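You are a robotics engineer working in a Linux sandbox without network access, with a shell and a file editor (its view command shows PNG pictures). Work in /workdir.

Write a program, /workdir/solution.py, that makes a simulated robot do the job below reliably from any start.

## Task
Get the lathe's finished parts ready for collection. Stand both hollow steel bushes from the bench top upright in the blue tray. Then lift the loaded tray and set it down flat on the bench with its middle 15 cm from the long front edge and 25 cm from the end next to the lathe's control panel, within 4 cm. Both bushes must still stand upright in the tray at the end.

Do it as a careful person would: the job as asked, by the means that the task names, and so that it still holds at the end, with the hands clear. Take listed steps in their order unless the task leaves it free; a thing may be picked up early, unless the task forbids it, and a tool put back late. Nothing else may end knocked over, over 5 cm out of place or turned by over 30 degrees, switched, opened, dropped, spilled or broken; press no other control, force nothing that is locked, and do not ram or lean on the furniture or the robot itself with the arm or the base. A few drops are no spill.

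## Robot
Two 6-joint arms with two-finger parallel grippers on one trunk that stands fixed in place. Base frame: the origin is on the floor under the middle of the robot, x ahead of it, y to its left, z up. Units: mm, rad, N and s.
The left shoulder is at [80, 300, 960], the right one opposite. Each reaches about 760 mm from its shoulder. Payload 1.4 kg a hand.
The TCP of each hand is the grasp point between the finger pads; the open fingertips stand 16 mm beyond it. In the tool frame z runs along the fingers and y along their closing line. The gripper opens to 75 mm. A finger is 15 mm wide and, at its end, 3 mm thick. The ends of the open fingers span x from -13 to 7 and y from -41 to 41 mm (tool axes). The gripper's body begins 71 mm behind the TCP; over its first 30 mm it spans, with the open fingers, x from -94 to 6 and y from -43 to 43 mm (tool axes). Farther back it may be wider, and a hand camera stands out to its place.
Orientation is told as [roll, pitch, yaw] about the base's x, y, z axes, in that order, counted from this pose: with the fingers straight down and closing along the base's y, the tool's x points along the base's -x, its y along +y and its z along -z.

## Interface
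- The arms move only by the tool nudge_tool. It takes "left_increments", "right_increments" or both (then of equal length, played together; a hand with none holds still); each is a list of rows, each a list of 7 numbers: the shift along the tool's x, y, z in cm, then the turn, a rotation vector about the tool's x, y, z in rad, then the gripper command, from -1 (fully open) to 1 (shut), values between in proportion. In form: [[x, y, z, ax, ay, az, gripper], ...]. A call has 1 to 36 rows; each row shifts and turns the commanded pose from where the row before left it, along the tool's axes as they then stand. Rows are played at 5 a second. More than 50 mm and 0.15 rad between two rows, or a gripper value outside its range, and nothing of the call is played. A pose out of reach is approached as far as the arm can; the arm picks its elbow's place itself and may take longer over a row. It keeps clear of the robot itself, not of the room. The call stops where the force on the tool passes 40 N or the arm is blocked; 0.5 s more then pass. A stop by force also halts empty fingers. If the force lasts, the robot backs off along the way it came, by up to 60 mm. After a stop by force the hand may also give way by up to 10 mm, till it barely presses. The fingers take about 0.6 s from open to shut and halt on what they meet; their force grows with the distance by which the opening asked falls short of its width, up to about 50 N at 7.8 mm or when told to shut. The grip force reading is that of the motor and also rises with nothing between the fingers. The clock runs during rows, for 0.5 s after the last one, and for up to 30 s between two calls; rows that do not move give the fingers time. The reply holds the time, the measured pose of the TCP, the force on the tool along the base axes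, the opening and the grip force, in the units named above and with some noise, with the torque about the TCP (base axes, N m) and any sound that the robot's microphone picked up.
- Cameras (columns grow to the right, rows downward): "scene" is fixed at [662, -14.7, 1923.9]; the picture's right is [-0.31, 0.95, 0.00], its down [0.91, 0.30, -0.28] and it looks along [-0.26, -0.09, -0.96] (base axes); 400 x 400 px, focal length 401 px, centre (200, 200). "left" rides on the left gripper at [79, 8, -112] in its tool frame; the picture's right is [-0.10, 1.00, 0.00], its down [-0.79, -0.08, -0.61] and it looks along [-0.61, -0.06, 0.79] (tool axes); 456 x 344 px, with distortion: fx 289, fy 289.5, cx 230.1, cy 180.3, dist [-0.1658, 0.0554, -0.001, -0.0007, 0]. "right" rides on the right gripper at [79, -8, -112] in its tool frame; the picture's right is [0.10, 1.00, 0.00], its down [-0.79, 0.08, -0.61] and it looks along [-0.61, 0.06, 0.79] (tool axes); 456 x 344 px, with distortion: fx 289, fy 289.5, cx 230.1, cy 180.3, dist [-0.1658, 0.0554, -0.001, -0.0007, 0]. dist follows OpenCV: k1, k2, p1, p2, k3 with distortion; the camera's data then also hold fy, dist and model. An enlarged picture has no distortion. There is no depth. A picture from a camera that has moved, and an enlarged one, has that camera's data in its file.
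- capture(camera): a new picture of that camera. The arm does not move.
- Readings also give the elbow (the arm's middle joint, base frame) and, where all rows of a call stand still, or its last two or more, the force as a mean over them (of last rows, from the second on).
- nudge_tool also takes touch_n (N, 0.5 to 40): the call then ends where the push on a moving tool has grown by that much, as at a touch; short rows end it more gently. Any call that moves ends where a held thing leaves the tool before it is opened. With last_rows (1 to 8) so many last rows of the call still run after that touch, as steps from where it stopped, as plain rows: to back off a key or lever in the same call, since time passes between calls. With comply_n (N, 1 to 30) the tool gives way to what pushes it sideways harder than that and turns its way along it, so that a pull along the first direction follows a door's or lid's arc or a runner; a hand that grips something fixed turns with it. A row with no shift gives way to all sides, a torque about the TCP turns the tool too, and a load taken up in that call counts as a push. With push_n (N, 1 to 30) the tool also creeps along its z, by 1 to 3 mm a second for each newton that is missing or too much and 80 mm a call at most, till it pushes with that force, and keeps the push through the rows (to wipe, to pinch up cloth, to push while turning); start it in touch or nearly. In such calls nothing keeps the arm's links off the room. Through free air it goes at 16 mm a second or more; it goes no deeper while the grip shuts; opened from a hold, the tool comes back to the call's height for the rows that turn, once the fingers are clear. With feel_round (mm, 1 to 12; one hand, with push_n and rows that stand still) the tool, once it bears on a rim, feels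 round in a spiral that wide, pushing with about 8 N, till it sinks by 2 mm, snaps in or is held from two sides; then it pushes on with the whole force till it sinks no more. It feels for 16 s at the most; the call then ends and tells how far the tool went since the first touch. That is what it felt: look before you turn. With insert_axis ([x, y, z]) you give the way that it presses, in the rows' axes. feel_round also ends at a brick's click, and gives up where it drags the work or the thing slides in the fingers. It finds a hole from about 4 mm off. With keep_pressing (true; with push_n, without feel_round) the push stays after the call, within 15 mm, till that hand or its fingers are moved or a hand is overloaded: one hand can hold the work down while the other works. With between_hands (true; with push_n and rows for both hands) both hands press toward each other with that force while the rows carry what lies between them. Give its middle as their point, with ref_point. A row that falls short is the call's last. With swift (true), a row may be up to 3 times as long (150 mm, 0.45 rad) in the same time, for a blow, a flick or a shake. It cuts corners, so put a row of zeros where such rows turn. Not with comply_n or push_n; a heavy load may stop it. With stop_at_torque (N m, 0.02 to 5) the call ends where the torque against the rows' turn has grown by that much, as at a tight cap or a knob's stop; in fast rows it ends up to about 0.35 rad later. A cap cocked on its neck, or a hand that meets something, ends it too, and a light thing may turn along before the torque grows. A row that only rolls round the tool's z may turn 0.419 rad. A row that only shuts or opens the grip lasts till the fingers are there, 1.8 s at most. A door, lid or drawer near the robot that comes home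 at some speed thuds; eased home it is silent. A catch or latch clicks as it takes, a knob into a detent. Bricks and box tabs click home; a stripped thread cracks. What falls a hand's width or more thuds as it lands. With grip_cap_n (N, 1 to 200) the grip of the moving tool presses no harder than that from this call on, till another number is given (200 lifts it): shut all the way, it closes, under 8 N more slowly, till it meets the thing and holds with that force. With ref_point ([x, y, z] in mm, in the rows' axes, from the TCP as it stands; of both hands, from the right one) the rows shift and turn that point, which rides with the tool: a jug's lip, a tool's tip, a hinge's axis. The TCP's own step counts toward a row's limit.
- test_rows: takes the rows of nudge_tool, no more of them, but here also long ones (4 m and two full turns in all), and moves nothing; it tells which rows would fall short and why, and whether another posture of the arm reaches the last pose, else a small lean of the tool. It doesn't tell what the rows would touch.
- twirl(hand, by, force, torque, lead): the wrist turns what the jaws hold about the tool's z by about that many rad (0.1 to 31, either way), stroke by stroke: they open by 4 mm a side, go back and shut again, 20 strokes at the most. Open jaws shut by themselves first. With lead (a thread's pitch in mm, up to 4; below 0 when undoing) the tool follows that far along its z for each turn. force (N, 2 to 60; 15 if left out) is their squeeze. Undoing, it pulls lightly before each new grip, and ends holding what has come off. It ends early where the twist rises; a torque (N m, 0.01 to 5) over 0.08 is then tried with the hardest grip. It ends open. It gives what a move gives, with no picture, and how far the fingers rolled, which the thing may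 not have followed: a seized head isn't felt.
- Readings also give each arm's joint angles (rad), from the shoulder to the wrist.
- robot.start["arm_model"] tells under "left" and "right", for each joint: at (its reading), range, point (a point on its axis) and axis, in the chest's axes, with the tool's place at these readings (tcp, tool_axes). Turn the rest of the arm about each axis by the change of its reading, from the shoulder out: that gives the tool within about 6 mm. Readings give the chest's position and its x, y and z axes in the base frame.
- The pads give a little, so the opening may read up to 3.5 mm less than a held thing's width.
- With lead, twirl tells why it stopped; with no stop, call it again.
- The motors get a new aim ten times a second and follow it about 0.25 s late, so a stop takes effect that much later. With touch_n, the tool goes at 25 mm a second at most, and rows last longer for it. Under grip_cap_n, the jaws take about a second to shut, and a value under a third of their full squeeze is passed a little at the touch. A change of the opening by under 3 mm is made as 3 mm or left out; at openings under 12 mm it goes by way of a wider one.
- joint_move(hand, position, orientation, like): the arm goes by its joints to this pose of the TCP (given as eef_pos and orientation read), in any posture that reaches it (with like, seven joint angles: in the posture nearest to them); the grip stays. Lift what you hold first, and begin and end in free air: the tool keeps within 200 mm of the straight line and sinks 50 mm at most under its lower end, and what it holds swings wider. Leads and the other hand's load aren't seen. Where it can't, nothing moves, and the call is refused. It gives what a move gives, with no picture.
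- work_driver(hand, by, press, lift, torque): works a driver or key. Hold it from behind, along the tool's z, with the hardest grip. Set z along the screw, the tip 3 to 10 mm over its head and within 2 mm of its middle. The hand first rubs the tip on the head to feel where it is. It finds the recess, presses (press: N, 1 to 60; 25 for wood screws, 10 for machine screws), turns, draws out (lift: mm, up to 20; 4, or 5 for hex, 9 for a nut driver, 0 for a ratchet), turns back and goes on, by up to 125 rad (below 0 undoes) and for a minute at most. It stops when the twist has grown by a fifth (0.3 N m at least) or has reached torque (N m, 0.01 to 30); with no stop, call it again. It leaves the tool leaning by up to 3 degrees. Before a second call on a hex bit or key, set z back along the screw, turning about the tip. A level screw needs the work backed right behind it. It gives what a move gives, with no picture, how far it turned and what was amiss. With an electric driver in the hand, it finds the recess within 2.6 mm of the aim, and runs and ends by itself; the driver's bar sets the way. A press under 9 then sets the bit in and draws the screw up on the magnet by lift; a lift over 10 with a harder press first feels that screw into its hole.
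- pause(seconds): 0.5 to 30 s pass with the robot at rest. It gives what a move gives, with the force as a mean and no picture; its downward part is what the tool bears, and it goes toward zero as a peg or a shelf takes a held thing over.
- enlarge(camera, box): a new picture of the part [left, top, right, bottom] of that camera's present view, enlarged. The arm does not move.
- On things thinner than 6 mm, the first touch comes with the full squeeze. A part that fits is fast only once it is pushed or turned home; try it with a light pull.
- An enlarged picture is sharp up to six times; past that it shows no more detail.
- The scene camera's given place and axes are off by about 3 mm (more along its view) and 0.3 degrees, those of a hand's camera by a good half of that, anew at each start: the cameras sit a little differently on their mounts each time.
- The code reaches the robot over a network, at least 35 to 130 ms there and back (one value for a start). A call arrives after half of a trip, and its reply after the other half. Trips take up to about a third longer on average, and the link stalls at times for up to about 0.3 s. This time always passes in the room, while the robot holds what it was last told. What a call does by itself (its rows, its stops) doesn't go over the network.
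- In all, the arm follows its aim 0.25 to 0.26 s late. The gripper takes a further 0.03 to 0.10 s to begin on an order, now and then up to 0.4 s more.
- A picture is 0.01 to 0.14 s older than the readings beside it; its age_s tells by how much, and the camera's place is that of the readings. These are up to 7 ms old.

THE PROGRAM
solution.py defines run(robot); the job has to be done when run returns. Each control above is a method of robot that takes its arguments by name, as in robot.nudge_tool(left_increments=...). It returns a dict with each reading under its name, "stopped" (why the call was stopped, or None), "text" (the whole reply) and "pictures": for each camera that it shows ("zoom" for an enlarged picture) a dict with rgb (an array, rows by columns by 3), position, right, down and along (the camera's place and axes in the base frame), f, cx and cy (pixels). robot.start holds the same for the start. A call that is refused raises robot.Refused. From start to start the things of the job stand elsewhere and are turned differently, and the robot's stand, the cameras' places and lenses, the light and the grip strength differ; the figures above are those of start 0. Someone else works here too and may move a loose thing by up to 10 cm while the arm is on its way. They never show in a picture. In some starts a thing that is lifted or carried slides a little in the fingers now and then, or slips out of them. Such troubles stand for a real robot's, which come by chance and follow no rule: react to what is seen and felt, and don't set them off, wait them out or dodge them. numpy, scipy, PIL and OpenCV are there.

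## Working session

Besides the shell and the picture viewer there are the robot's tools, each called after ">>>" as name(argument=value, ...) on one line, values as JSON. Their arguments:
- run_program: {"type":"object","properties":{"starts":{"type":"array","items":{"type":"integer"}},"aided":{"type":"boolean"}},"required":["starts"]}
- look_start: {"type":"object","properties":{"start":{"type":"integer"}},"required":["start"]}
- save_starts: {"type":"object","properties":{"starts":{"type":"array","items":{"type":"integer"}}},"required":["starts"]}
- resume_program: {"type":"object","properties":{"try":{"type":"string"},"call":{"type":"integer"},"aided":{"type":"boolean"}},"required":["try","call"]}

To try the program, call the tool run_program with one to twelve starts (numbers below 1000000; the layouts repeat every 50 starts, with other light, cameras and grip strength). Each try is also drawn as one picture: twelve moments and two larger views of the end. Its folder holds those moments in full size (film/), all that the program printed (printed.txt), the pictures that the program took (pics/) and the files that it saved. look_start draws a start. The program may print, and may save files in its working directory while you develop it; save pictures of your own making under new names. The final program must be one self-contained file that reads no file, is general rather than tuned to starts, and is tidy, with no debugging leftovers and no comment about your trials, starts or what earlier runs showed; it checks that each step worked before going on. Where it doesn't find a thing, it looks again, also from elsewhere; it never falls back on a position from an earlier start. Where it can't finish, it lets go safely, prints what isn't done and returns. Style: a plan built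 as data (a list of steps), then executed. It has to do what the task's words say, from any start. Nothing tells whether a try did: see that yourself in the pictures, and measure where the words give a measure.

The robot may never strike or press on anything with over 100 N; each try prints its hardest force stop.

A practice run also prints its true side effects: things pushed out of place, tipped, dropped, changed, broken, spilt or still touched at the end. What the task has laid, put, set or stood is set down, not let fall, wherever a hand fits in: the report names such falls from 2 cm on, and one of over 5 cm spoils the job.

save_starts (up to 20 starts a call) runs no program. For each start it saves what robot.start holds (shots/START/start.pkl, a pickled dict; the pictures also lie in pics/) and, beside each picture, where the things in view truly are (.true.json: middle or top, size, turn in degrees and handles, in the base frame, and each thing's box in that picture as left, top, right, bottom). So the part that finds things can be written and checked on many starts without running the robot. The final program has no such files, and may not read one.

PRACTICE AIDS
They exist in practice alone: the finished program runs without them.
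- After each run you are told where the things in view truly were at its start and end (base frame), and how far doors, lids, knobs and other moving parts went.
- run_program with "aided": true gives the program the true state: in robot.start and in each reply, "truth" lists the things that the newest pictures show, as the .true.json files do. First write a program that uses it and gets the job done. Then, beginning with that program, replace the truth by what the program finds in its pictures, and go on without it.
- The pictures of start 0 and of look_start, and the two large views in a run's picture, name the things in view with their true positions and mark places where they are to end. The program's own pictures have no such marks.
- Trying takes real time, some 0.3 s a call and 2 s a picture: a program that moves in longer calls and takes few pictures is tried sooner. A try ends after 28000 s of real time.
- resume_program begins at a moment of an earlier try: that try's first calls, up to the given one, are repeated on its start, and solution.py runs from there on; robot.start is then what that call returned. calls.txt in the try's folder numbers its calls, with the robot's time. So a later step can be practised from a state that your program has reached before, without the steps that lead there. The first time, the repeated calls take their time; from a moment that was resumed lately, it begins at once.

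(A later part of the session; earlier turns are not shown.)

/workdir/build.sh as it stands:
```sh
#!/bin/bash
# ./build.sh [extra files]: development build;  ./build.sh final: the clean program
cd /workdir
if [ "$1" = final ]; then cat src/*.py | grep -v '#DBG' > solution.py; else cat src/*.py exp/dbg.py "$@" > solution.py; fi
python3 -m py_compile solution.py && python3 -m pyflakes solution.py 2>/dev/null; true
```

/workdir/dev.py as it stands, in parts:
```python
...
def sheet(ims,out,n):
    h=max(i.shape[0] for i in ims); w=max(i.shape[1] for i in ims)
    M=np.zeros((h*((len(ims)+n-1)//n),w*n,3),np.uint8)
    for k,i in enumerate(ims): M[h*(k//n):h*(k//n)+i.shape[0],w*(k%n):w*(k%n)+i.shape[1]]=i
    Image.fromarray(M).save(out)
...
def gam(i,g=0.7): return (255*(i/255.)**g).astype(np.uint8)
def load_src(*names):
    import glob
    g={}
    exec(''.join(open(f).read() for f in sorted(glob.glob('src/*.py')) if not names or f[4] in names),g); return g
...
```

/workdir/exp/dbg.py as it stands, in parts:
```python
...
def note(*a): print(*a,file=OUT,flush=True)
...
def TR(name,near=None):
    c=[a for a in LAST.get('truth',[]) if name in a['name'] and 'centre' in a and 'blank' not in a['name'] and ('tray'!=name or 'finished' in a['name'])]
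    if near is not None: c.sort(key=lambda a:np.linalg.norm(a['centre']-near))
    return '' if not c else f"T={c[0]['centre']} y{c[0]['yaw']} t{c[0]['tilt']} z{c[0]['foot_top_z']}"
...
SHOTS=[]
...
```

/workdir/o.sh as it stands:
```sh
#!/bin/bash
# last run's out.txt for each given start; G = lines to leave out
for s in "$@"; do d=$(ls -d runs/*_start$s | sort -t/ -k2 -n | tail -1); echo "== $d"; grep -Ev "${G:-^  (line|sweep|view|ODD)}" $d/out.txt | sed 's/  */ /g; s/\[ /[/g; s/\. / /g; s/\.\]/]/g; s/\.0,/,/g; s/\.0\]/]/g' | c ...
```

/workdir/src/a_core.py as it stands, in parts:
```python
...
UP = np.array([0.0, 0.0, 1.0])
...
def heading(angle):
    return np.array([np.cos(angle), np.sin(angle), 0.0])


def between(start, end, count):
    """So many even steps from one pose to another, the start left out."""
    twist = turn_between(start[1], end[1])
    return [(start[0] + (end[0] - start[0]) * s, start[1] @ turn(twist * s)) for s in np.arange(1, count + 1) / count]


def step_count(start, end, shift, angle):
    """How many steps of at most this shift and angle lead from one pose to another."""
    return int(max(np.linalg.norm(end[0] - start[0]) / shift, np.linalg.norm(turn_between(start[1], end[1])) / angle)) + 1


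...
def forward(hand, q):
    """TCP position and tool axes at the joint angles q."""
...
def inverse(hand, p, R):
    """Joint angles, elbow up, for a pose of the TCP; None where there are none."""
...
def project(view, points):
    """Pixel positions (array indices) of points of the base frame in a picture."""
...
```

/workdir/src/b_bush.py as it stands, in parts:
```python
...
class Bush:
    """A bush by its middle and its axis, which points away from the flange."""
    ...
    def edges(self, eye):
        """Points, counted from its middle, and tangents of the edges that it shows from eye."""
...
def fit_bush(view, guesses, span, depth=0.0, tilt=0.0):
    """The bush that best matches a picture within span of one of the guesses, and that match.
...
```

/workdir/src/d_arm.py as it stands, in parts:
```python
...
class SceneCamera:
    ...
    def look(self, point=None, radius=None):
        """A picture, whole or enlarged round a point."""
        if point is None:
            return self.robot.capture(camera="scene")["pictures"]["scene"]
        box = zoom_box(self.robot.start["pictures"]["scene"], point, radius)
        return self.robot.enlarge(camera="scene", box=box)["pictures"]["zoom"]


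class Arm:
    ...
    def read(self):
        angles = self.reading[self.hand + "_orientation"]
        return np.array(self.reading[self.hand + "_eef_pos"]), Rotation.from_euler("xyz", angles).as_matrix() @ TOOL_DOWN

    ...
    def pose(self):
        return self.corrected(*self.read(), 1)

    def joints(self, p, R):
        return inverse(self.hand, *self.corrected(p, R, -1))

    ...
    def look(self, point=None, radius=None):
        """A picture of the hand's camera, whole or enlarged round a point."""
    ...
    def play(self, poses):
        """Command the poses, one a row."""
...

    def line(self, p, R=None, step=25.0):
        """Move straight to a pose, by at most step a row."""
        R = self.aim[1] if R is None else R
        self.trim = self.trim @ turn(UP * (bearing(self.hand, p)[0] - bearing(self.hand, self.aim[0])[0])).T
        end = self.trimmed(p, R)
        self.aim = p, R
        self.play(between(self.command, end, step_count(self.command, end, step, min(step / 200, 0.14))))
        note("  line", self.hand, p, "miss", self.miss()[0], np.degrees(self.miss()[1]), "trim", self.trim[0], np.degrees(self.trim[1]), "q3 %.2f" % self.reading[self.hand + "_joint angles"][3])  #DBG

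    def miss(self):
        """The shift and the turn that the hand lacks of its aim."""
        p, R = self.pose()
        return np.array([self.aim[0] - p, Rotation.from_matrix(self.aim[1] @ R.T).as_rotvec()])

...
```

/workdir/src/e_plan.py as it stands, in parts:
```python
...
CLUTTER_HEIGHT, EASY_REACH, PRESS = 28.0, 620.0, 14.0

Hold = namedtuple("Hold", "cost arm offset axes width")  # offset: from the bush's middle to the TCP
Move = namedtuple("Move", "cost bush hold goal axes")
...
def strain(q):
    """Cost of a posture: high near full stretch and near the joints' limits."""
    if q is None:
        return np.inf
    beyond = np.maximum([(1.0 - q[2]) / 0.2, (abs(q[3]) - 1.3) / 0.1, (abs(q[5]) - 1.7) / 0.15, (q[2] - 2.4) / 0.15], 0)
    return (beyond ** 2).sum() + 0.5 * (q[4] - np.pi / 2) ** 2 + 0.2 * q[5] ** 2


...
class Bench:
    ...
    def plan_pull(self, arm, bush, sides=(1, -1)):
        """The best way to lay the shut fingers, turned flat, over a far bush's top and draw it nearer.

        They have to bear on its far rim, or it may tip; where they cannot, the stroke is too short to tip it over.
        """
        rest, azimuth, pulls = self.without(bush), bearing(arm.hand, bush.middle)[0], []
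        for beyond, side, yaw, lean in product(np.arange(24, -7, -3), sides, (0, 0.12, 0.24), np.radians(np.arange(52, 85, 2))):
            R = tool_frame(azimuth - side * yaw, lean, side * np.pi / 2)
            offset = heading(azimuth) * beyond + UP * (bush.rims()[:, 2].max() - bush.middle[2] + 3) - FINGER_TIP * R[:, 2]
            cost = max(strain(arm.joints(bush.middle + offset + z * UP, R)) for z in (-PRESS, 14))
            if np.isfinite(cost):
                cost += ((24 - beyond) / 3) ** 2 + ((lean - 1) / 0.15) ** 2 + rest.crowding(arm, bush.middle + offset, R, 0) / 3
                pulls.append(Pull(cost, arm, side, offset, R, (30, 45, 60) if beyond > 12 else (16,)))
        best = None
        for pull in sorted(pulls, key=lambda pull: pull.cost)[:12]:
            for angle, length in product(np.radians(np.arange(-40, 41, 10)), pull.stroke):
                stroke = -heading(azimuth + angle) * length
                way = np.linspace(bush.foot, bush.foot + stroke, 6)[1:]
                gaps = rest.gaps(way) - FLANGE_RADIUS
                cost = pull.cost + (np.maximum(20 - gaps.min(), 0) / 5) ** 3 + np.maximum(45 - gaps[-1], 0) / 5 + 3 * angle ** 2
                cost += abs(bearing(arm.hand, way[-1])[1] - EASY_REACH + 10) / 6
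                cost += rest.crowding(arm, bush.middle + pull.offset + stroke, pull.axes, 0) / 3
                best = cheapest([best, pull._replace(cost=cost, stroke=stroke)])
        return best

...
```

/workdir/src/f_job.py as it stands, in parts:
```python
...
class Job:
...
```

```bash
cd /workdir; G='^  (line|sweep|view|learn|tray|bush|way|front|end|goal)|^STEP|^ODD' ./o.sh 20 | cut -c1-140; G='^  (line|sweep|view|learn|tray|bush|way|front|end|goal|grip|sight|PEEK|wanted)|^STEP|^ODD' ./o.sh 39 | cut -c1-140
```

```text
== runs/017_start20
PLAN [('right', array([692.2, -306.4, 900 ]), 'cost 10.8 lean 52')] | carry 36.7 left [0 83.5 23.4]
 sight bush [2.9 -2.6 11.7] [1.7 -1.4 0 ] 0.42 T=[744, 41, 900] y4.0 t0 z[880, 920]
 sight bush [1.3 -5.4 -2.6] [-1.4 -0.3 0 ] 0.44 T=[744, 41, 900] y4.0 t0 z[880, 920]
 sight bush [-2.1 3.6 2.7] [1.1 0 -0 ] 0.44 T=[744, 41, 900] y4.0 t0 z[880, 920]
PULL r 730 cost 13.3 beyond 24 lean 68 [-56.2 21.1 -0 ] [0.4 1.2 0.8 -0 1.4 -1.7]
 SHOT tip [767.1 32.6 918.6] F [1.1, -0.5, 2.3] T=[744, 41, 900] y4.0 t0 z[880, 920]
 SHOT tip [716.7 51.9 919.4] F [9.8, -4.3, 0] T=[697, 59, 900] y3.0 t0 z[880, 920]
PLAN [('right', array([692.2, -306.4, 900 ]), 'cost 11.2 lean 52')] | carry 36.7 left [0 83.5 23.4]
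 sight bush [2.5 -2 11 ] [1.4 -0.3 0 ] 0.48 T=[694, 60, 900] y3.0 t0 z[880, 920]
 sight bush [-0.9 -0.7 0.1] [0.6 -1.4 0 ] 0.44 T=[694, 60, 900] y3.0 t0 z[880, 920]
 sight bush [1 -0.4 -0.7] [0 -0.3 0 ] 0.38 T=[694, 60, 900] y3.0 t0 z[880, 920]
PULL r 676 cost 1.4 beyond 24 lean 58 [-56.2 21.1 -0 ] [0.5 1 1 0.1 1.7 -1.6]
 SHOT tip [715.8 52.4 917 ] F [-1.5, 0.3, 1.5] T=[694, 60, 900] y3.0 t0 z[880, 920]
 SHOT tip [667.8 72.1 918.2] F [6.6, -3.3, -0.4] T=[651, 81, 900] y3.0 t0 z[880, 920]
PLAN [('right', array([692.2, -306.4, 900 ]), 'cost 10.8 lean 52'), ('left', array([644 , 85.4, 900 ]), 'cost 3.5 lean 50')] | carry 36.7 le
 sight bush [3.5 -3.4 6 ] [0.3 -1.7 0 ] 0.46 T=[645, 83, 900] y3.0 t0 z[880, 920]
 sight bush [1.6 -2.5 -0.7] [0 -3.4 0 ] 0.45 T=[645, 83, 900] y3.0 t0 z[880, 920]
 sight bush [-1.8 0.7 3.5] [1.4 5.4 -0 ] 0.39 T=[645, 83, 900] y3.0 t0 z[880, 920]
 grip 0 31.2 59.5
 STOP stopped in row 4 (left hand): the held thing left the tool; the commanded pose is now the measured one ['stopped in row 4 (left hand):
TROUBLE stopped in row 4 (left hand): the held thing left the tool; the commanded pose is now the measured one
 grip 38.0 38.0 0.0
PLAN [('right', array([692.2, -306.4, 900 ]), 'cost 10.8 lean 52'), ('left', array([600.8, 38.4, 900 ]), 'cost 2.3 lean 48')] | carry 36.7 l
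 sight bush [7.4 -5.3 5 ] [0.3 -1.4 0 ] 0.57 T=[602, 36, 900] y-1.0 t0 z[880, 920]
 sight bush [-4.1 -0.5 1.6] [-0.3 -0.3 0 ] 0.57 T=[602, 36, 900] y-1.0 t0 z[880, 920]
 sight bush [2.9 0.9 0.2] [0 0 0] 0.53 T=[602, 36, 900] y-1.0 t0 z[880, 920]
 grip 0 35.3 59.5
 STOP stopped in row 4 (left hand): the held thing left the tool; the commanded pose is now the measured one ['stopped in row 4 (left hand):
TROUBLE stopped in row 4 (left hand): the held thing left the tool; the commanded pose is now the measured one
 grip 38.0 38.0 0.0
PLAN [('left', array([587.5, 27.6, 900 ]), 'cost 2.8 lean 50'), ('right', array([692.2, -306.4, 900 ]), 'cost 10.7 lean 52')] | carry 36.7 l
 sight bush [-0.2 -4.1 8.5] [0.6 -0.9 0 ] 0.61 T=[589, 25, 900] y-16.0 t0 z[880, 920]
 sight bush [2.4 -1.7 -1.4] [-0.6 -0.9 0 ] 0.60 T=[589, 25, 900] y-16.0 t0 z[880, 920]
 sight bush [2.2 2.1 0 ] [0.3 1.1 -0 ] 0.52 T=[589, 25, 900] y-16.0 t0 z[880, 920]
 grip 0 31.0 60.1
 PEEK [498.1 -33.7 931.7] T=[500, -32, 926] y-72.0 t3 z[905, 948]
 sight tray [-1 -6.4 -1.2] [0 -1.1 0.5] 0.47 T=[445, -102, 894] y-161.0 t0 z[880, 908]
 PEEK [501.5 -43.8 910.8] T=[502, -48, 904] y-72.0 t1 z[884, 924]
 wanted [498.9 -41.8 904 ] miss [-3.4 3.2 -3 ]
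 grip 52.0 51.9 0.0
PLAN [('right', array([692.2, -306.4, 900 ]), 'cost 11.8 lean 50')] | carry 26.9 left [0.3 83.5 23.4]
 sight bush [2 -1.1 -1.2] [-0.3 0.6 0 ] 0.41 T=[694, -309, 900] y-109.0 t0 z[880, 920]
 sight bush [1.8 -1.5 -0.7] [-0.3 -0.6 0 ] 0.49 T=[694, -309, 900] y-109.0 t0 z[880, 920]
 sight bush [3.2 -0.5 -0.3] [-0.6 -2.3 0 ] 0.43 T=[694, -309, 900] y-109.0 t0 z[880, 920]
 grip 0 30.6 60.1
 STOP stopped in row 1 (right hand): the held thing left the tool; the commanded pose is now the measured one ['stopped in row 1 (right hand
TROUBLE stopped in row 1 (right hand): the held thing left the tool; the commanded pose is now the measured one
 grip 38.0 38.0 0.1
PLAN [('right', array([687.4, -304.8, 900 ]), 'cost 9.7 lean 50')] | carry 26.9 left [0.3 83.5 23.4]
 sight bush [5.1 -0.7 -2.4] [-0.3 -3.4 0 ] 0.40 T=[689, -307, 900] y-109.0 t0 z[880, 920]
 sight bush [2.9 -1.3 0.7] [-0.6 0 0 ] 0.46 T=[689, -307, 900] y-109.0 t0 z[880, 920]
 sight bush [3.7 -1.4 1.7] [-1.7 0.9 0 ] 0.38 T=[689, -307, 900] y-109.0 t0 z[880, 920]
 grip 0 30.6 60.3
 PEEK [363.8 -95.4 920.9] T=[370, -100, 919] y-3.0 t6 z[896, 942]
 sight tray [-9.9 -4 2.3] [-0.1 4.4 2.4] 0.42 T=[445, -102, 894] y-161.0 t0 z[880, 908]
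 PEEK [369.3 -82.8 905.4] T=[369, -91, 905] y0.0 t4 z[884, 927]
 wanted [366.2 -86.6 904 ] miss [-3.1 -3.6 -1 ]
 grip 52.0 51.7 0.1
CARRY left 17.0 [0.6 83.5 23.4] lean 30 [0 0 -20]
 sight tray [6.5 -7.1 2.5] [-0.4 -1.6 -0.8] 0.39 T=[445, -102, 894] y-161.0 t0 z[880, 908]
 sight tray [-1.3 -0.9 0.9] [0 -0 0] 0.38 T=[445, -102, 894] y-161.0 t0 z[880, 908]
 sight tray [0.6 -1.6 0.2] [0.1 -0 0 ] 0.33 T=[445, -102, 894] y-161.0 t0 z[880, 908]
 grip 0 2.7 60.0
 PEEK [422 -26.5 904.7] T=[448, -109, 894] y-162.0 t0 z[880, 909]
 PEEK [416.7 -25.2 908.1] T=[441, -109, 896] y-162.0 t1 z[880, 913]
 PEEK [410.5 -20.5 939.4] T=[434, -103, 926] y-163.0 t2 z[908, 944]
 PEEK [480.6 279.5 941 ] T=[481, 192, 934] y178.0 t1 z[917, 951]
 PEEK [482.6 280.1 913.8] T=[483, 192, 907] y178.0 t2 z[889, 925]
 PEEK [477.8 283.6 900.9] T=[479, 197, 894] y178.0 t0 z[880, 909]
 grip 38.0 37.6 0.0
FINAL tray [479.1 199.4 880 ] goal [479.7 197.4 880 ] [(array([550.6, 229.9, 904 ]), np.True_), (array([410.8, 237.2, 904 ]), np.True_)] t 2
FINAL true miss [-1 -3] goal error [-0.3 -2.6]
== runs/017_start39
PLAN [('left', array([698.1, 225.1, 900 ]), 'cost 11.0 lean 52')] | carry 39.8 right [0 83.5 22.8]
PULL r 775 cost 36.1 beyond 21 lean 78 [-41.6 -43.2 -0 ] [0.1 1.4 0.5 -0.2 1.8 1.5]
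 SHOT tip [851.4 -215.1 925.5] F [2.2, -0.7, 1.3] T=[835, -219, 900] y57.0 t0 z[880, 920]
 SHOT tip [811.6 -247.3 924.5] F [9.3, 1.6, -0.6] T=[815, -238, 901] y60.0 t2 z[880, 922]
PLAN [('left', array([698.1, 225.1, 900 ]), 'cost 11.0 lean 52')] | carry 39.8 right [0 83.5 22.8]
PULL r 754 cost 22.4 beyond 24 lean 72 [-58 -15.4 -0 ] [0.1 1.3 0.7 -0.1 1.8 1.6]
 SHOT tip [837.5 -235.5 921.3] F [-2.2, -0.6, 2.9] T=[815, -238, 900] y61.0 t0 z[880, 920]
 SHOT tip [784 -246.7 922 ] F [9.2, 2.3, 0.1] T=[769, -245, 900] y61.0 t0 z[880, 920]
PLAN [('left', array([698.1, 225 , 900 ]), 'cost 11.0 lean 52')] | carry 39.8 right [0 83.5 22.8]
PULL r 705 cost 9.0 beyond 24 lean 62 [-49.4 -34.1 -0 ] [0 1 1 0 1.7 1.6]
 SHOT tip [788.9 -240.9 918.9] F [-1.8, -0.1, 2.3] T=[766, -245, 900] y61.0 t0 z[880, 920]
 SHOT tip [746.1 -268.1 920.4] F [7.6, 1.6, -0.1] T=[727, -267, 900] y61.0 t0 z[880, 920]
PLAN [('right', array([719.1, -265.8, 900 ]), 'cost 11.7 lean 52'), ('left', array([698.1, 225 , 900 ]), 'cost 11.0 lean 52')] | carry 39.8 
TROUBLE the bush is no longer where it was
PLAN [('right', array([719.1, -265.8, 900 ]), 'cost 11.7 lean 52')] | carry 39.8 right [0 83.5 22.8]
PULL r 694 cost 5.0 beyond 24 lean 62 [-59 10.7 -0 ] [0.2 1 1 0.1 1.5 -1.6]
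 SHOT tip [769.4 170.4 915.8] F [0.2, -0.5, 2.4] T=[746, 175, 900] y35.0 t0 z[880, 920]
 SHOT tip [717.2 181.1 917 ] F [11.1, -2.1, -0.5] T=[698, 187, 900] y35.0 t0 z[880, 920]
PLAN [('right', array([719.1, -265.8, 900 ]), 'cost 11.7 lean 52'), ('left', array([692.1, 187.4, 900 ]), 'cost 10.6 lean 52')] | carry 39.8
PLAN [('right', array([719.1, -265.8, 900 ]), 'cost 11.8 lean 52')] | carry 31.4 right [-3.2 83.5 22.8]
CARRY right 21.5 [-3.2 83.5 22.8] lean 40 [0 0 45]
 STOP stopped in row 6 (right hand): the held thing left the tool; the commanded pose is now the measured one ['stopped in row 6 (right hand
TROUBLE stopped in row 6 (right hand): the held thing left the tool; the commanded pose is now the measured one
CARRY right 21.6 [-2.3 83.5 22.8] lean 40 [0 0 45]
FINAL tray [478.3 126.2 880 ] goal [480.4 126.4 880 ] [(array([545.9, 98.1, 904 ]), np.True_), (array([418.6, 90.1, 904 ]), np.True_)] t 166
FINAL true miss [-0.5 -2.5] goal error [-0.1 -1.1]
```

```bash
cd /workdir && G='^  (view|tray|bush|way|front|end|goal)|^STEP|^ODD' ./o.sh 43 | sed -n 6,50p | cut -c1-140;  grep -E '^PULL|SHOT|STOP' runs/017_start43/out.txt | sed 's/  */ /g' | cut -c1-110 | head -40
```

```text
PLAN [('right', array([559.2, -221.2, 900 ]), 'cost 2.3 lean 38')] | carry 41.8 left [0 83.5 22.8]
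 sweep left [766.7 175.7 970.8] miss [1.5 0.4 -3.1] q [0.2 1 1.2 -0.4 1.8 1.6]
 sight bush [6.6 -1.7 -14.2] [0 -1.4 0 ] 0.43 T=[824, 163, 900] y-162.0 t0 z[880, 920]
 learn left [-4.6 0.9 15.8] [-0.2 1.4 0 ]
 line left [771.6 174.9 957.8] miss [0.8 0.3 -3.3] [-0.2 -0.5 0.1] trim [0 0 0] [0 0 0] q3 1.15
 sight bush [3.4 -0.2 0.4] [-0.6 0.3 0 ] 0.44 T=[824, 163, 900] y-162.0 t0 z[880, 920]
 learn left [-8.1 -0.2 15.2] [0.4 1.2 0 ]
 line left [784.4 172.7 947.8] miss [0.7 0.7 -7.6] [-0.3 0.9 -0 ] trim [0 0 0] [0 0 0] q3 1.00
 line left [784.4 172.7 947.8] miss [0.4 -0.3 3 ] [-0.3 0.1 -0.1] trim [0.7 0.7 -7.6] [0 0 0] q3 0.99
 sight bush [1.1 0.4 1.6] [0.3 2.9 -0 ] 0.42 T=[824, 163, 900] y-162.0 t0 z[880, 920]
 learn left [-11.3 -0.9 11.4] [0.6 -1.6 0 ]
PULL r 778 cost 95.5 beyond 3 lean 82 [-15.8 2.7 -0 ] [0.2 1.5 0.4 -0.2 1.8 1.6]
 line left [813.9 167.6 939.2] miss [0.4 0.6 4.4] [-0 -0.1 -0.1] trim [0.7 0.7 -7.6] [0 0 0] q3 0.43
 line left [813.9 167.6 939.2] miss [0.5 0.5 12.1] [-0.2 -1 -0.1] trim [1.1 1.3 -3.3] [0 0 0] q3 0.41
 line left [813.9 167.6 939.2] miss [-0.1 0.2 -3.2] [-0.1 -0.3 -0.1] trim [1.6 1.7 8.8] [0 0 0] q3 0.39
 line left [813.9 167.6 911.2] miss [-2.8 -0 -26.3] [0.2 1.9 -0.2] trim [1.6 1.7 8.8] [0 0 0] q3 0.31
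 SHOT tip [832.6 168.8 935.9] F [-5.9, 0.6, 2.6] T=[824, 163, 900] y-162.0 t0 z[880, 920]
 line left [798.1 170.3 911.2] miss [-4.5 0.2 -43.8] [1.3 5.2 -0.3] trim [1.6 1.7 8.8] [0 0 0] q3 0.75
 SHOT tip [818.5 171.3 954.3] F [-1.8, -0.5, 2.1] T=[817, 164, 900] y-163.0 t0 z[880, 920]
 line left [798.1 170.3 971.2] miss [-1.3 -0.5 4.5] [0.3 -0.7 -0.2] trim [1.6 1.7 8.8] [0 0 0] q3 0.72
 sweep left [810.4 171.1 990.9] miss [0.2 1.6 17.5] q [0.2 1.2 0.7 -0.2 1.8 1.6]
 sweep left [174.1 544.7 1020 ] miss [-0.8 -2.1 -1.8] q [-1.1 -0.1 1.8 1.2 1.6 -0 ]
PLAN [('right', array([559.2, -221.2, 900 ]), 'cost 2.3 lean 35')] | carry 41.8 left [0 83.5 22.8]
 sweep left [766.6 176.6 970.8] miss [3.2 -1.2 -3.9] q [0.2 1 1.2 -0.4 1.8 1.6]
 sight bush [6.4 -1.2 -14.3] [0 -1.7 0 ] 0.44 T=[821, 164, 900] y-164.0 t0 z[880, 920]
 learn left [-3.9 0.6 16.3] [-0.3 1.7 0 ]
 line left [771.6 175.8 957.8] miss [1.4 -0.1 -3 ] [-0.2 -0.6 0.2] trim [0 0 0] [0 0 0] q3 1.16
 sight bush [3.8 -0.7 0.6] [-0.3 0.6 0 ] 0.45 T=[821, 164, 900] y-164.0 t0 z[880, 920]
 learn left [-8.3 0.2 15.2] [0.1 1.2 0 ]
 line left [784.4 173.6 947.8] miss [0.8 0.7 -7.6] [-0 0.7 0.1] trim [0 0 0] [0 0 0] q3 1.00
 line left [784.4 173.6 947.8] miss [0.6 -0.1 3.9] [-0.1 -0.2 0.1] trim [0.8 0.7 -7.6] [0 0 0] q3 0.99
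 sight bush [1.7 0.1 1.3] [0 0.3 0 ] 0.41 T=[821, 164, 900] y-164.0 t0 z[880, 920]
 learn left [-10.2 -0.2 13.7] [0.1 0.9 0 ]
PULL r 775 cost 71.2 beyond 9 lean 80 [-15.8 2.7 -0 ] [0.2 1.5 0.3 -0.1 1.8 1.6]
 line left [816.9 168.1 939.8] miss [-0.2 0.1 8.9] [-0.3 -0.6 0.1] trim [0.8 0.7 -7.6] [0 0 0] q3 0.29
 line left [816.9 168.1 939.8] miss [-0.1 0 9.1] [-0.3 -0.9 0.1] trim [0.5 0.9 1.3] [0 0 0] q3 0.27
 line left [816.9 168.1 939.8] miss [1.3 -0.4 7.9] [-0.5 -2.1 0.1] trim [0.4 0.9 10.4] [0 0 0] q3 0.32
 line left [816.9 168.1 939.8] miss [1.4 0.5 -14.8] [-0.2 -0.4 0.1] trim [0.2 0 18.3] [0 0 0] q3 0.39
 line left [816.9 168.1 911.8] miss [0.2 0.4 -29.5] [-0.1 0.5 0.1] trim [0.2 0 18.3] [0 0 0] q3 0.37
 SHOT tip [832.5 168.8 938.6] F [-2.1, 0.8, 1.5] T=[821, 164, 900] y-164.0 t0 z[880, 920]
 line left [801.1 170.8 911.8] miss [-2.6 0.9 -55.9] [1.3 5.3 -0.2] trim [0.2 0 18.3] [0 0 0] q3 0.74
 SHOT tip [819.7 171 966.3] F [3, -1.2, 0.7] T=[820, 164, 900] y-164.0 t0 z[880, 920]
 line left [801.1 170.8 971.8] miss [0.6 0.1 -3.8] [0.3 -0.9 -0.1] trim [0.2 0 18.3] [0 0 0] q3 0.72
 sweep left [174.1 544.7 1020 ] miss [-0.5 -5.6 0.6] q [-1.1 -0.1 1.8 1.2 1.6 -0 ]
PLAN [('right', array([559.2, -221.2, 900 ]), 'cost 2.3 lean 35')] | carry 41.8 left [0 83.5 22.8]
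PULL r 778 cost 95.5 beyond 3 lean 82 [-15.8 2.7 -0. ] [ 0.2 1.5 0.4 -0.2 1.8 1.6]
 SHOT tip [832.6 168.8 935.9] F [-5.9, 0.6, 2.6] T=[824.0, 163.0, 900.0] y-162.0 t0 z[880.0, 920.0]
 SHOT tip [818.5 171.3 954.3] F [-1.8, -0.5, 2.1] T=[817.0, 164.0, 900.0] y-163.0 t0 z[880.0, 920.0]
PULL r 775 cost 71.2 beyond 9 lean 80 [-15.8 2.7 -0. ] [ 0.2 1.5 0.3 -0.1 1.8 1.6]
 SHOT tip [832.5 168.8 938.6] F [-2.1, 0.8, 1.5] T=[821.0, 164.0, 900.0] y-164.0 t0 z[880.0, 920.0]
 SHOT tip [819.7 171. 966.3] F [3.0, -1.2, 0.7] T=[820.0, 164.0, 900.0] y-164.0 t0 z[880.0, 920.0]
PULL r 774 cost 69.1 beyond 9 lean 80 [-15.8 2.7 -0. ] [ 0.2 1.5 0.4 -0.1 1.8 1.6]
 SHOT tip [834.1 168.9 922.6] F [-4.0, 0.6, 3.5] T=[822.0, 164.0, 900.0] y-164.0 t0 z[880.0, 920.0]
 SHOT tip [821.3 170.7 963. ] F [-7.3, 0.5, 4.2] T=[810.0, 166.0, 900.0] y-164.0 t0 z[880.0, 920.0]
PULL r 777 cost 78.8 beyond 6 lean 80 [-15.8 2.6 -0. ] [ 0.2 1.5 0.4 -0.2 1.8 1.6]
 SHOT tip [834. 169.9 921.2] F [-0.7, -0.5, 2.3] T=[824.0, 165.0, 900.0] y-166.0 t0 z[880.0, 920.0]
 SHOT tip [821.6 172.7 974.7] F [7.3, -0.9, 3.2] T=[819.0, 166.0, 900.0] y-167.0 t0 z[880.0, 920.0]
PULL r 774 cost 68.4 beyond 9 lean 80 [-15.8 2.6 -0. ] [ 0.2 1.5 0.4 -0.2 1.8 1.6]
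 SHOT tip [833.4 168.9 923.3] F [0.5, 0.2, 1.7] T=[821.0, 166.0, 900.0] y-166.0 t0 z[880.0, 920.0]
 SHOT tip [820.6 171.5 970.5] F [-5.1, 0.9, 2.4] T=[804.0, 169.0, 908.0] y-160.0 t39 z[876.0, 940.0]
PULL r 775 cost 72.7 beyond 9 lean 82 [-15.8 2.7 -0. ] [ 0.2 1.5 0.4 -0.2 1.8 1.6]
 STOP stopped in row 2 (left hand): the arm was blocked; the commanded pose is now the measured one ['stops so
PULL r 775 cost 71.0 beyond 9 lean 80 [-15.8 2.7 -0. ] [ 0.2 1.5 0.3 -0.2 1.8 1.6]
 SHOT tip [833.7 169.5 932.4] F [-6.7, 0.9, 2.8] T=[821.0, 164.0, 900.0] y-173.0 t0 z[880.0, 920.0]
 SHOT tip [819.6 172.2 960.4] F [-8.8, 1.1, 2.6] T=[819.0, 164.0, 900.0] y-173.0 t0 z[880.0, 920.0]
PULL r 773 cost 65.0 beyond 12 lean 82 [-15.8 2.7 -0. ] [ 0.2 1.6 0.4 -0.2 1.8 1.6]
 SHOT tip [835.1 168.6 931. ] F [-2.0, -0.1, 1.3] T=[820.0, 164.0, 900.0] y-173.0 t0 z[880.0, 920.0]
 SHOT tip [820.2 170.8 965. ] F [4.9, -2.0, 1.6] T=[801.0, 168.0, 908.0] y-165.0 t44 z[876.0, 940.0]
PULL r 777 cost 77.0 beyond 6 lean 78 [-15.8 2.7 -0. ] [ 0.2 1.5 0.4 -0.2 1.8 1.6]
 SHOT tip [832.1 169.2 928.3] F [-2.1, 0.2, 0.8] T=[824.0, 164.0, 900.0] y-165.0 t0 z[880.0, 920.0]
 SHOT tip [819.5 172.7 965.3] F [-5.3, 1.2, 2.5] T=[822.0, 164.0, 900.0] y-165.0 t0 z[880.0, 920.0]
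PULL r 776 cost 73.7 beyond 9 lean 82 [-15.8 2.7 -0. ] [ 0.2 1.5 0.4 -0.2 1.8 1.6]
 SHOT tip [834.3 169.4 927.8] F [-2.8, 0.3, 2.0] T=[822.0, 164.0, 900.0] y-165.0 t0 z[880.0, 920.0]
 SHOT tip [820.8 172.1 978. ] F [5.7, -0.4, 0.9] T=[811.0, 166.0, 906.0] y-163.0 t22 z[877.0, 934.0]
PULL r 777 cost 81.9 beyond 6 lean 80 [-15.8 2.7 -0. ] [ 0.2 1.5 0.3 -0.1 1.8 1.6]
 SHOT tip [831.9 169.8 922.6] F [-9.0, 1.1, 4.3] T=[825.0, 164.0, 900.0] y-165.0 t0 z[880.0, 920.0]
 SHOT tip [818.4 170.7 978.4] F [-9.0, 1.8, 4.2] T=[821.0, 165.0, 900.0] y-165.0 t0 z[880.0, 920.0]
PULL r 778 cost 83.5 beyond 6 lean 82 [-15.1 5.3 -0. ] [ 0.2 1.5 0.4 -0.1 1.3 -1.6]
 SHOT tip [833.5 171.1 922.8] F [-1.4, -0.8, 3.3] T=[826.0, 165.0, 900.0] y-166.0 t0 z[880.0, 920.0]
 SHOT tip [822.4 174.9 971.1] F [2.2, -0.7, 2.5] T=[826.0, 166.0, 900.0] y-164.0 t0 z[880.0, 920.0]
PULL r 779 cost 85.9 beyond 6 lean 82 [-15.1 5.3 -0. ] [ 0.2 1.6 0.4 -0.2 1.3 -1.6]
 STOP stopped in row 2 (left hand): the arm was blocked; the commanded pose is now the measured one ['stops so
PULL r 779 cost 92.1 beyond 3 lean 80 [-15.1 5.3 -0. ] [ 0.2 1.5 0.4 -0.2 1.3 -1.6]
 SHOT tip [833.5 170.7 925.8] F [2.2, -0.2, 1.8] T=[827.0, 166.0, 900.0] y-164.0 t0 z[880.0, 920.0]
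 SHOT tip [821.3 176.4 975.6] F [-1.4, -0.3, 5.4] T=[824.0, 166.0, 900.0] y-163.0 t0 z[880.0, 920.0]
```

```bash
cd /workdir && ls runs/017_start43/film; sed -n 10,30p runs/017_start43/calls.txt | cut -c1-150; python3 -c "
from dev import *
S=pickle.load(open('runs/017_start43/shots.pkl','rb'))
import glob
f=sorted(glob.glob('runs/017_start43/film/*'))
ims=[cv2.resize(gam(S[i][0]['rgb']),(320,320)) for i in (0,1,8,9)]+[cv2.resize(np.array(Image.open(f[i]))[...,:3],(320,320)) for i in (2,4,6,8)]
sheet(ims,'v.png',4)"
```

```text
00_0s.png
01_40s.png
02_73s.png
03_118s.png
04_174s.png
05_257s.png
06_331s.png
07_418s.png
08_474s.png
09_532s.png
10_561s.png
11_649s.png
10 12.9 s capture
11 14.0 s enlarge
12 14.2 s enlarge
13 20.1 s nudge_tool
14 20.2 s enlarge
15 21.9 s nudge_tool
16 22.0 s enlarge
17 23.2 s nudge_tool
18 24.1 s nudge_tool
19 24.2 s enlarge
20 26.2 s nudge_tool
21 27.0 s nudge_tool
22 28.1 s nudge_tool
23 29.9 s nudge_tool
24 30.0 s enlarge
25 31.4 s nudge_tool
26 31.5 s enlarge
27 33.7 s nudge_tool
28 34.5 s nudge_tool
29 39.6 s nudge_tool
30 39.7 s capture
```

View /workdir/v.png

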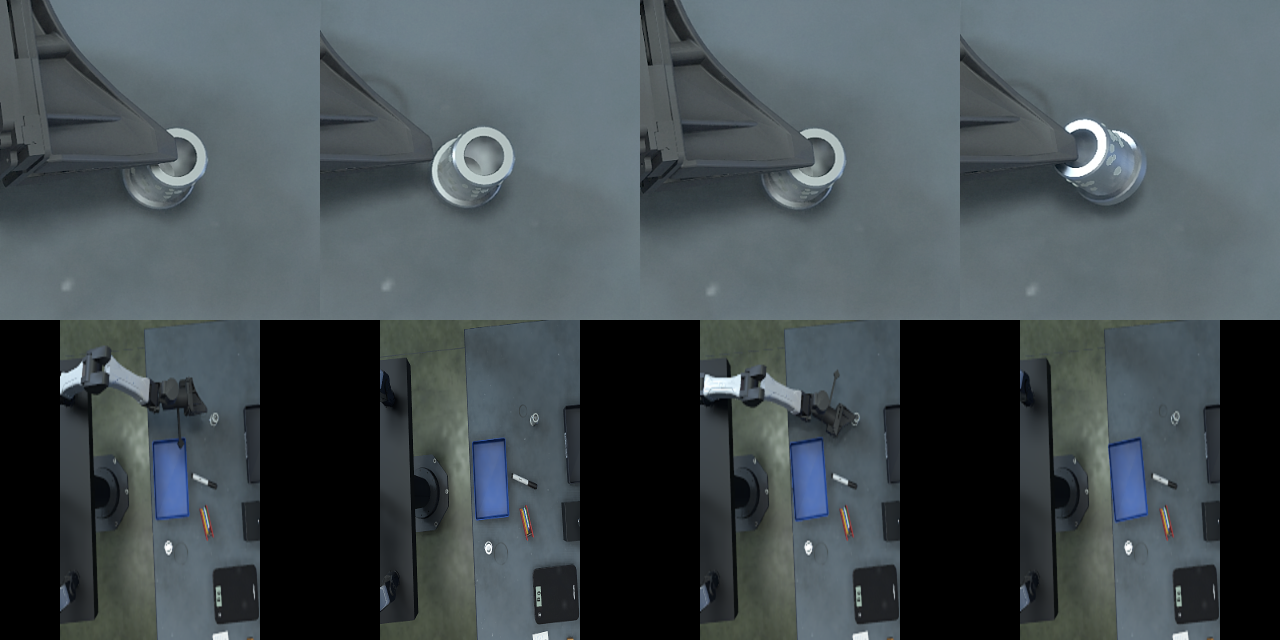

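```bash
cd /workdir && python3 -c "
from dev import *
import glob
f=sorted(glob.glob('runs/017_start43/film/*'))
print(Image.open(f[2]).size)
ims=[]
for i in (2,6):
    a=np.array(Image.open(f[i]))[...,:3]; h,w=a.shape[:2]; ims.append(cv2.resize(gam(a[int(h*.05):int(h*.5),int(w*.25):int(w*.75)]),(640,570),interpolation=cv2.INTER_CUBIC))
sheet(ims,'v.png',2)"; grep -E '^  tray' runs/017_start43/out.txt | cut -c1-50 | uniq -c | head -30;  grep -nE 'STOP' runs/017_start43/out.txt | cut -c1-60
```

```text
(640, 400)
      1   tray [586.   -5.4 880. ] 90.0 match 0.98 share 1
      1   tray [586.1  -5.4 880. ] 90.0 match 0.98 share 1
      2   tray [586.   -5.4 880. ] 90.0 match 0.98 share 1
      1   tray [586.1  -5.3 880. ] 90.0 match 0.98 share 1
      1   tray [585.1  -5.6 880. ] 90.0 match 0.98 share 1
      1   tray [585.   -5.6 880. ] 90.0 match 0.98 share 1
      1   tray [585.1  -5.6 880. ] 90.0 match 0.98 share 1
      1   tray [584.9  -5.6 880. ] 90.0 match 0.98 share 1
      1   tray [581.2  -5.7 880. ] 90.0 match 0.98 share 1
      1   tray [578.4  -6.  880. ] 90.0 match 0.98 share 0
      2   tray [577.5  -6.4 880. ] 90.0 match 0.97 share 0
      1   tray [577.5  -6.2 880. ] 90.0 match 0.97 share 0
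      1   tray [577.5  -6.3 880. ] 90.0 match 0.98 share 0
      1   tray [577.5  -6.2 880. ] 90.0 match 0.98 share 0
      1   tray [577.5  -6.5 880. ] 90.0 match 0.98 share 0
      1   tray [577.5  -6.2 880. ] 90.0 match 0.97 share 0
      7   tray [572.3  -7.3 880. ] 95.0 match 0.98 share 0
183:  STOP stopped in row 2 (left hand): the arm was blocked
390:  STOP stopped in row 2 (left hand): the arm was blocked
476:  STOP stopped in row 3 (left hand): the arm was blocked
```

View /workdir/v.png

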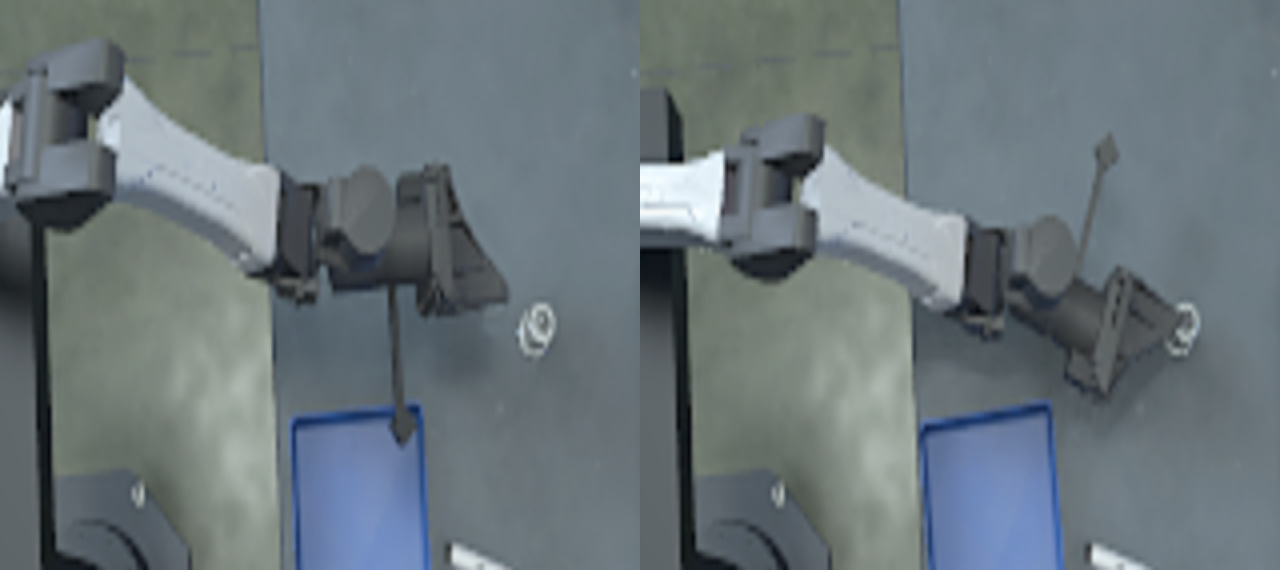

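```bash
cd /workdir && python3 - <<'E'
s=open('src/d_arm.py').read()
s=s.replace('''        self.play(between(self.command, end, step_count(self.command, end, step, min(step / 200, 0.14))))
''','''        poses = between(self.command, end, step_count(self.command, end, step, min(step / 200, 0.14)))
        self.play([pose for pair in zip([self.command] + poses, poses) for pose in self.eased(*pair, step / 170)])
''')
s=s.replace('''    def line(self, p''','''    def eased(self, start, end, angle):
        """Steps from one command to the next in which no joint turns by more than this; many near full stretch."""
        q = [inverse(self.hand, *pose) for pose in (start, end)]
        if q[0] is None or q[1] is None:
            return [end]
        count = int(np.abs(q[1] - q[0]).max() / angle) + 1
        return [forward(self.hand, angles) for angles in np.linspace(*q, count + 1)[1:]]

    def line(self, p''')
open('src/d_arm.py','w').write(s)
s=open('src/e_plan.py').read()
s=s.replace('''            cost = max(strain(arm.joints(bush.middle + offset + z * UP, R)) for z in (-PRESS, 14))
''','''            offset += heading(azimuth + side * np.pi / 2) * np.interp(beyond, (6, 15), (10, 0)) * ASIDE
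            cost = max(strain(arm.joints(bush.middle + offset + z * UP, R)) for z in (-PRESS, 14))
''').replace('Hold = namedtuple','ASIDE = 1\nHold = namedtuple')
open('src/e_plan.py','w').write(s)
E
cat > exp/pull.py <<'E'
ROUNDS=5
def SHOT(job,bush,arm):
    v=job.scene.look(bush.middle,60); SHOTS.append((v,arm.pose(),bush.foot)); pickle.dump(SHOTS,open('shots.pkl','wb'))
    p,R=arm.pose(); note('  SHOT tip',p+16*R[:,2],'miss',arm.miss()[0],'q',np.round(arm.reading[arm.hand+'_joint angles'],2).tolist(),TR('bush',bush.foot))
_pn=Job.pull_nearer
def pn(self,b):
    global ASIDE
    _pn(self,b); ASIDE=-ASIDE
Job.pull_nearer=pn
E
./build.sh exp/pull.py
```

```text
(no output)
```

>>> run_program(starts=[43], aided=true)

```text
start 43: the program ran to its end; ended at 127 s after 101 calls; force stops 0; side effects: wet bush tipped; picture: runs/018_start43/film.png
truly, at the start (base frame, mm): turned bush middle [558.0, -225.0, 900.0], turned 107.0 degrees; finished parts tray top [584.0, -10.0, 882.0], turned -90.0 degrees; coolant-wet bush middle [824.0, 163.0, 900.0], turned -162.0 degrees; finished parts tray middle [584.0, -10.0, 894.0], turned -90.0 degrees; inspection bench top [840.0, -310.0, 880.0], turned -90.0 degrees; hex key set middle [754.0, -160.0, 894.0], turned -75.0 degrees; parts scale tare button middle [794.0, -445.0, 899.0], slid to -0.0 (shut 0.0, open 2.0)
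truly, at the end (base frame, mm): turned bush middle [558.0, -225.0, 900.0], turned 107.0 degrees; finished parts tray top [584.0, -10.0, 882.0], turned -90.0 degrees; coolant-wet bush middle [757.0, 171.0, 898.0], turned -84.0 degrees; finished parts tray middle [584.0, -10.0, 894.0], turned -90.0 degrees; inspection bench top [840.0, -310.0, 880.0], turned -90.0 degrees
truly, parts that move: parts scale tare button slides from 0 (shut) to 2 (open) mm: -0 at the start, -0 to -0 on the way, -0 at the end
Trouble: a pose is out of reach
Trouble: a pose is out of reach
Not done: stand the first bush in the tray; stand the second bush in the tray; lift the loaded tray to its place
```

```bash
cd /workdir && grep -E '^PULL|SHOT|STOP|^  bush .8' runs/018_start43/out.txt | sed 's/  */ /g' | cut -c1-170; python3 -c "
from dev import *
S=pickle.load(open('runs/018_start43/shots.pkl','rb'))
sheet([cv2.resize(gam(s[0]['rgb']),(240,240)) for s in S[:8]],'v.png',4)"
```

```text
 bush [826.8 169.2 900. ] 0.74 T=[824.0, 163.0, 900.0] y-162.0 t0 z[880.0, 920.0]
 bush [826.8 169.2 900. ] 0.75 T=[824.0, 163.0, 900.0] y-162.0 t0 z[880.0, 920.0]
PULL r 778 cost 81.5 beyond 6 lean 80 [-15.8 2.7 -0. ] [ 0.2 1.5 0.4 -0.2 1.8 1.6]
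 SHOT tip [831.1 158.9 924.3] miss [ -0. -0.5 -15. ] q [0.18, 1.52, 0.0, 0.41, -0.22, 1.82, 1.61] T=[820.0, 164.0, 900.0] y-163.0 t0 z[880.0, 920.0]
 SHOT tip [817.4 160.5 924.8] miss [ -2. 0.5 -15. ] q [0.19, 1.37, 0.0, 0.74, -0.44, 1.82, 1.61] T=[818.0, 164.0, 901.0] y-163.0 t2 z[880.0, 922.0]
 bush [820.8 170.2 900. ] 0.74 T=[818.0, 164.0, 900.0] y-164.0 t0 z[880.0, 920.0]
PULL r 772 cost 61.5 beyond 12 lean 80 [-15.8 2.7 -0. ] [ 0.2 1.5 0.3 -0.1 1.8 1.6]
 SHOT tip [832.4 172.1 916.8] miss [ 0.6 -0.6 -8.3] q [0.17, 1.55, 0.0, 0.31, -0.1, 1.81, 1.6] T=[816.0, 164.0, 900.0] y-164.0 t0 z[880.0, 920.0]
 SHOT tip [819.1 173.6 939.2] miss [ -1.7 0.6 -29.5] q [0.17, 1.33, 0.0, 0.75, -0.39, 1.81, 1.6] T=[812.0, 165.0, 901.0] y-165.0 t4 z[880.0, 923.0]
 bush [815.2 170.9 900. ] 0.74 T=[813.0, 164.0, 900.0] y-165.0 t0 z[880.0, 920.0]
PULL r 766 cost 40.6 beyond 15 lean 78 [-59.1 10.1 -0. ] [ 0.2 1.5 0.4 -0.1 1.8 1.6]
 SHOT tip [831.2 168. 923.2] miss [ -1. 0.3 -13.5] q [0.17, 1.5, 0.0, 0.44, -0.22, 1.81, 1.61] T=[813.0, 164.0, 900.0] y-165.0 t0 z[880.0, 920.0]
 SHOT tip [775.8 179.2 915.3] miss [-4.7 -0.6 -5.5] q [0.17, 1.15, 0.0, 1.21, -0.65, 1.81, 1.61] T=[783.0, 172.0, 905.0] y-132.0 t68 z[873.0, 938.0]
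```

View /workdir/v.png

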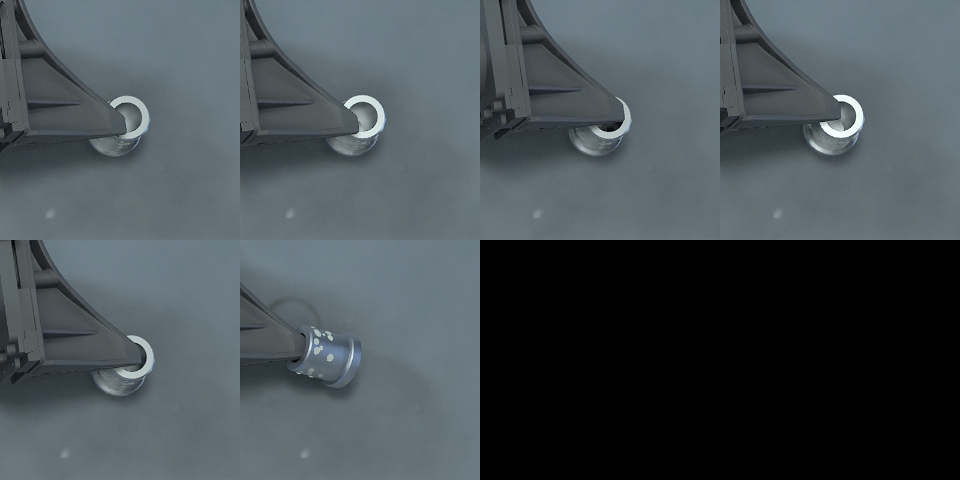

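```bash
cd /workdir && cat >> dev.py <<'E'
def draw(G,v,bush,k=1,col=(255,0,0)):
    im=cv2.resize(gam(v['rgb']),None,fx=k,fy=k,interpolation=cv2.INTER_CUBIC)
    P,_=bush.edges(v['position'])
    for u in G['project'](v,P+bush.middle): cv2.circle(im,tuple(np.round(((u+.5)*k-.5)*16).astype(int)),14,col,-1,cv2.LINE_AA,4)
    return im
def near_truth(T,p,name='bush'):
    c=[a for a in T or [] if name in a['name'] and 'centre' in a]
    return min(c,key=lambda a:np.linalg.norm(np.array(a['centre'])-p)) if c else None
E
cat > t7.py <<'E'
from dev import *
G=load_src(); G['note']=lambda *a:None; globals().update(G); np.set_printoptions(precision=1,suppress=True,linewidth=150)
ims=[]
for run,n in (('018_start43',9),('018_start43',3),('017_start20',9),('017_start20',12),('017_start20',19),('017_start20',22)):
    hand,(p,R),v,T,w=pickle.load(open(f'runs/{run}/view{n:02d}.pkl','rb'))
    t=near_truth(T,p); b,m=fit_bush(v,[Bush(np.array(t['centre'],float))],12,12,0.08)
    print(run,n,v['rgb'].shape,v['f'],m,np.linalg.norm(b.middle-v['position']),(b.middle-p)@R)
    im=draw(G,v,b); u=project(v,b.middle).astype(int); h=int(v['f']*38/np.linalg.norm(b.middle-v['position']))
    im=cv2.copyMakeBorder(im,300,300,300,300,cv2.BORDER_CONSTANT)[u[1]+300-h:u[1]+300+h,u[0]+300-h:u[0]+300+h]
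    ims.append(cv2.resize(im,(400,400),interpolation=cv2.INTER_CUBIC))
sheet(ims,'v.png',3)
E
python3 t7.py
```

```text
018_start43 9 (347, 456, 3) 579.4 0.4083022083288642 177.88528910581527 [ 5.  34.8 46.5]
018_start43 3 (347, 456, 3) 591.3 0.4176907159828094 181.44547810078586 [ 6.  39.3 50.7]
017_start20 9 (347, 456, 3) 584.3 0.3813653906932204 167.45189674121045 [ 4.7 -0.4 37.5]
017_start20 12 (347, 456, 3) 590.7 0.5214724103023335 167.8121438970652 [ 6.   1.8 38.8]
017_start20 19 (347, 456, 3) 585.5 0.4276810186260485 169.2475389608506 [ 4.   0.1 39. ]
017_start20 22 (347, 456, 3) 578.9 0.3804430735888484 167.99572059611376 [ 4.7 -1.9 38.1]
```

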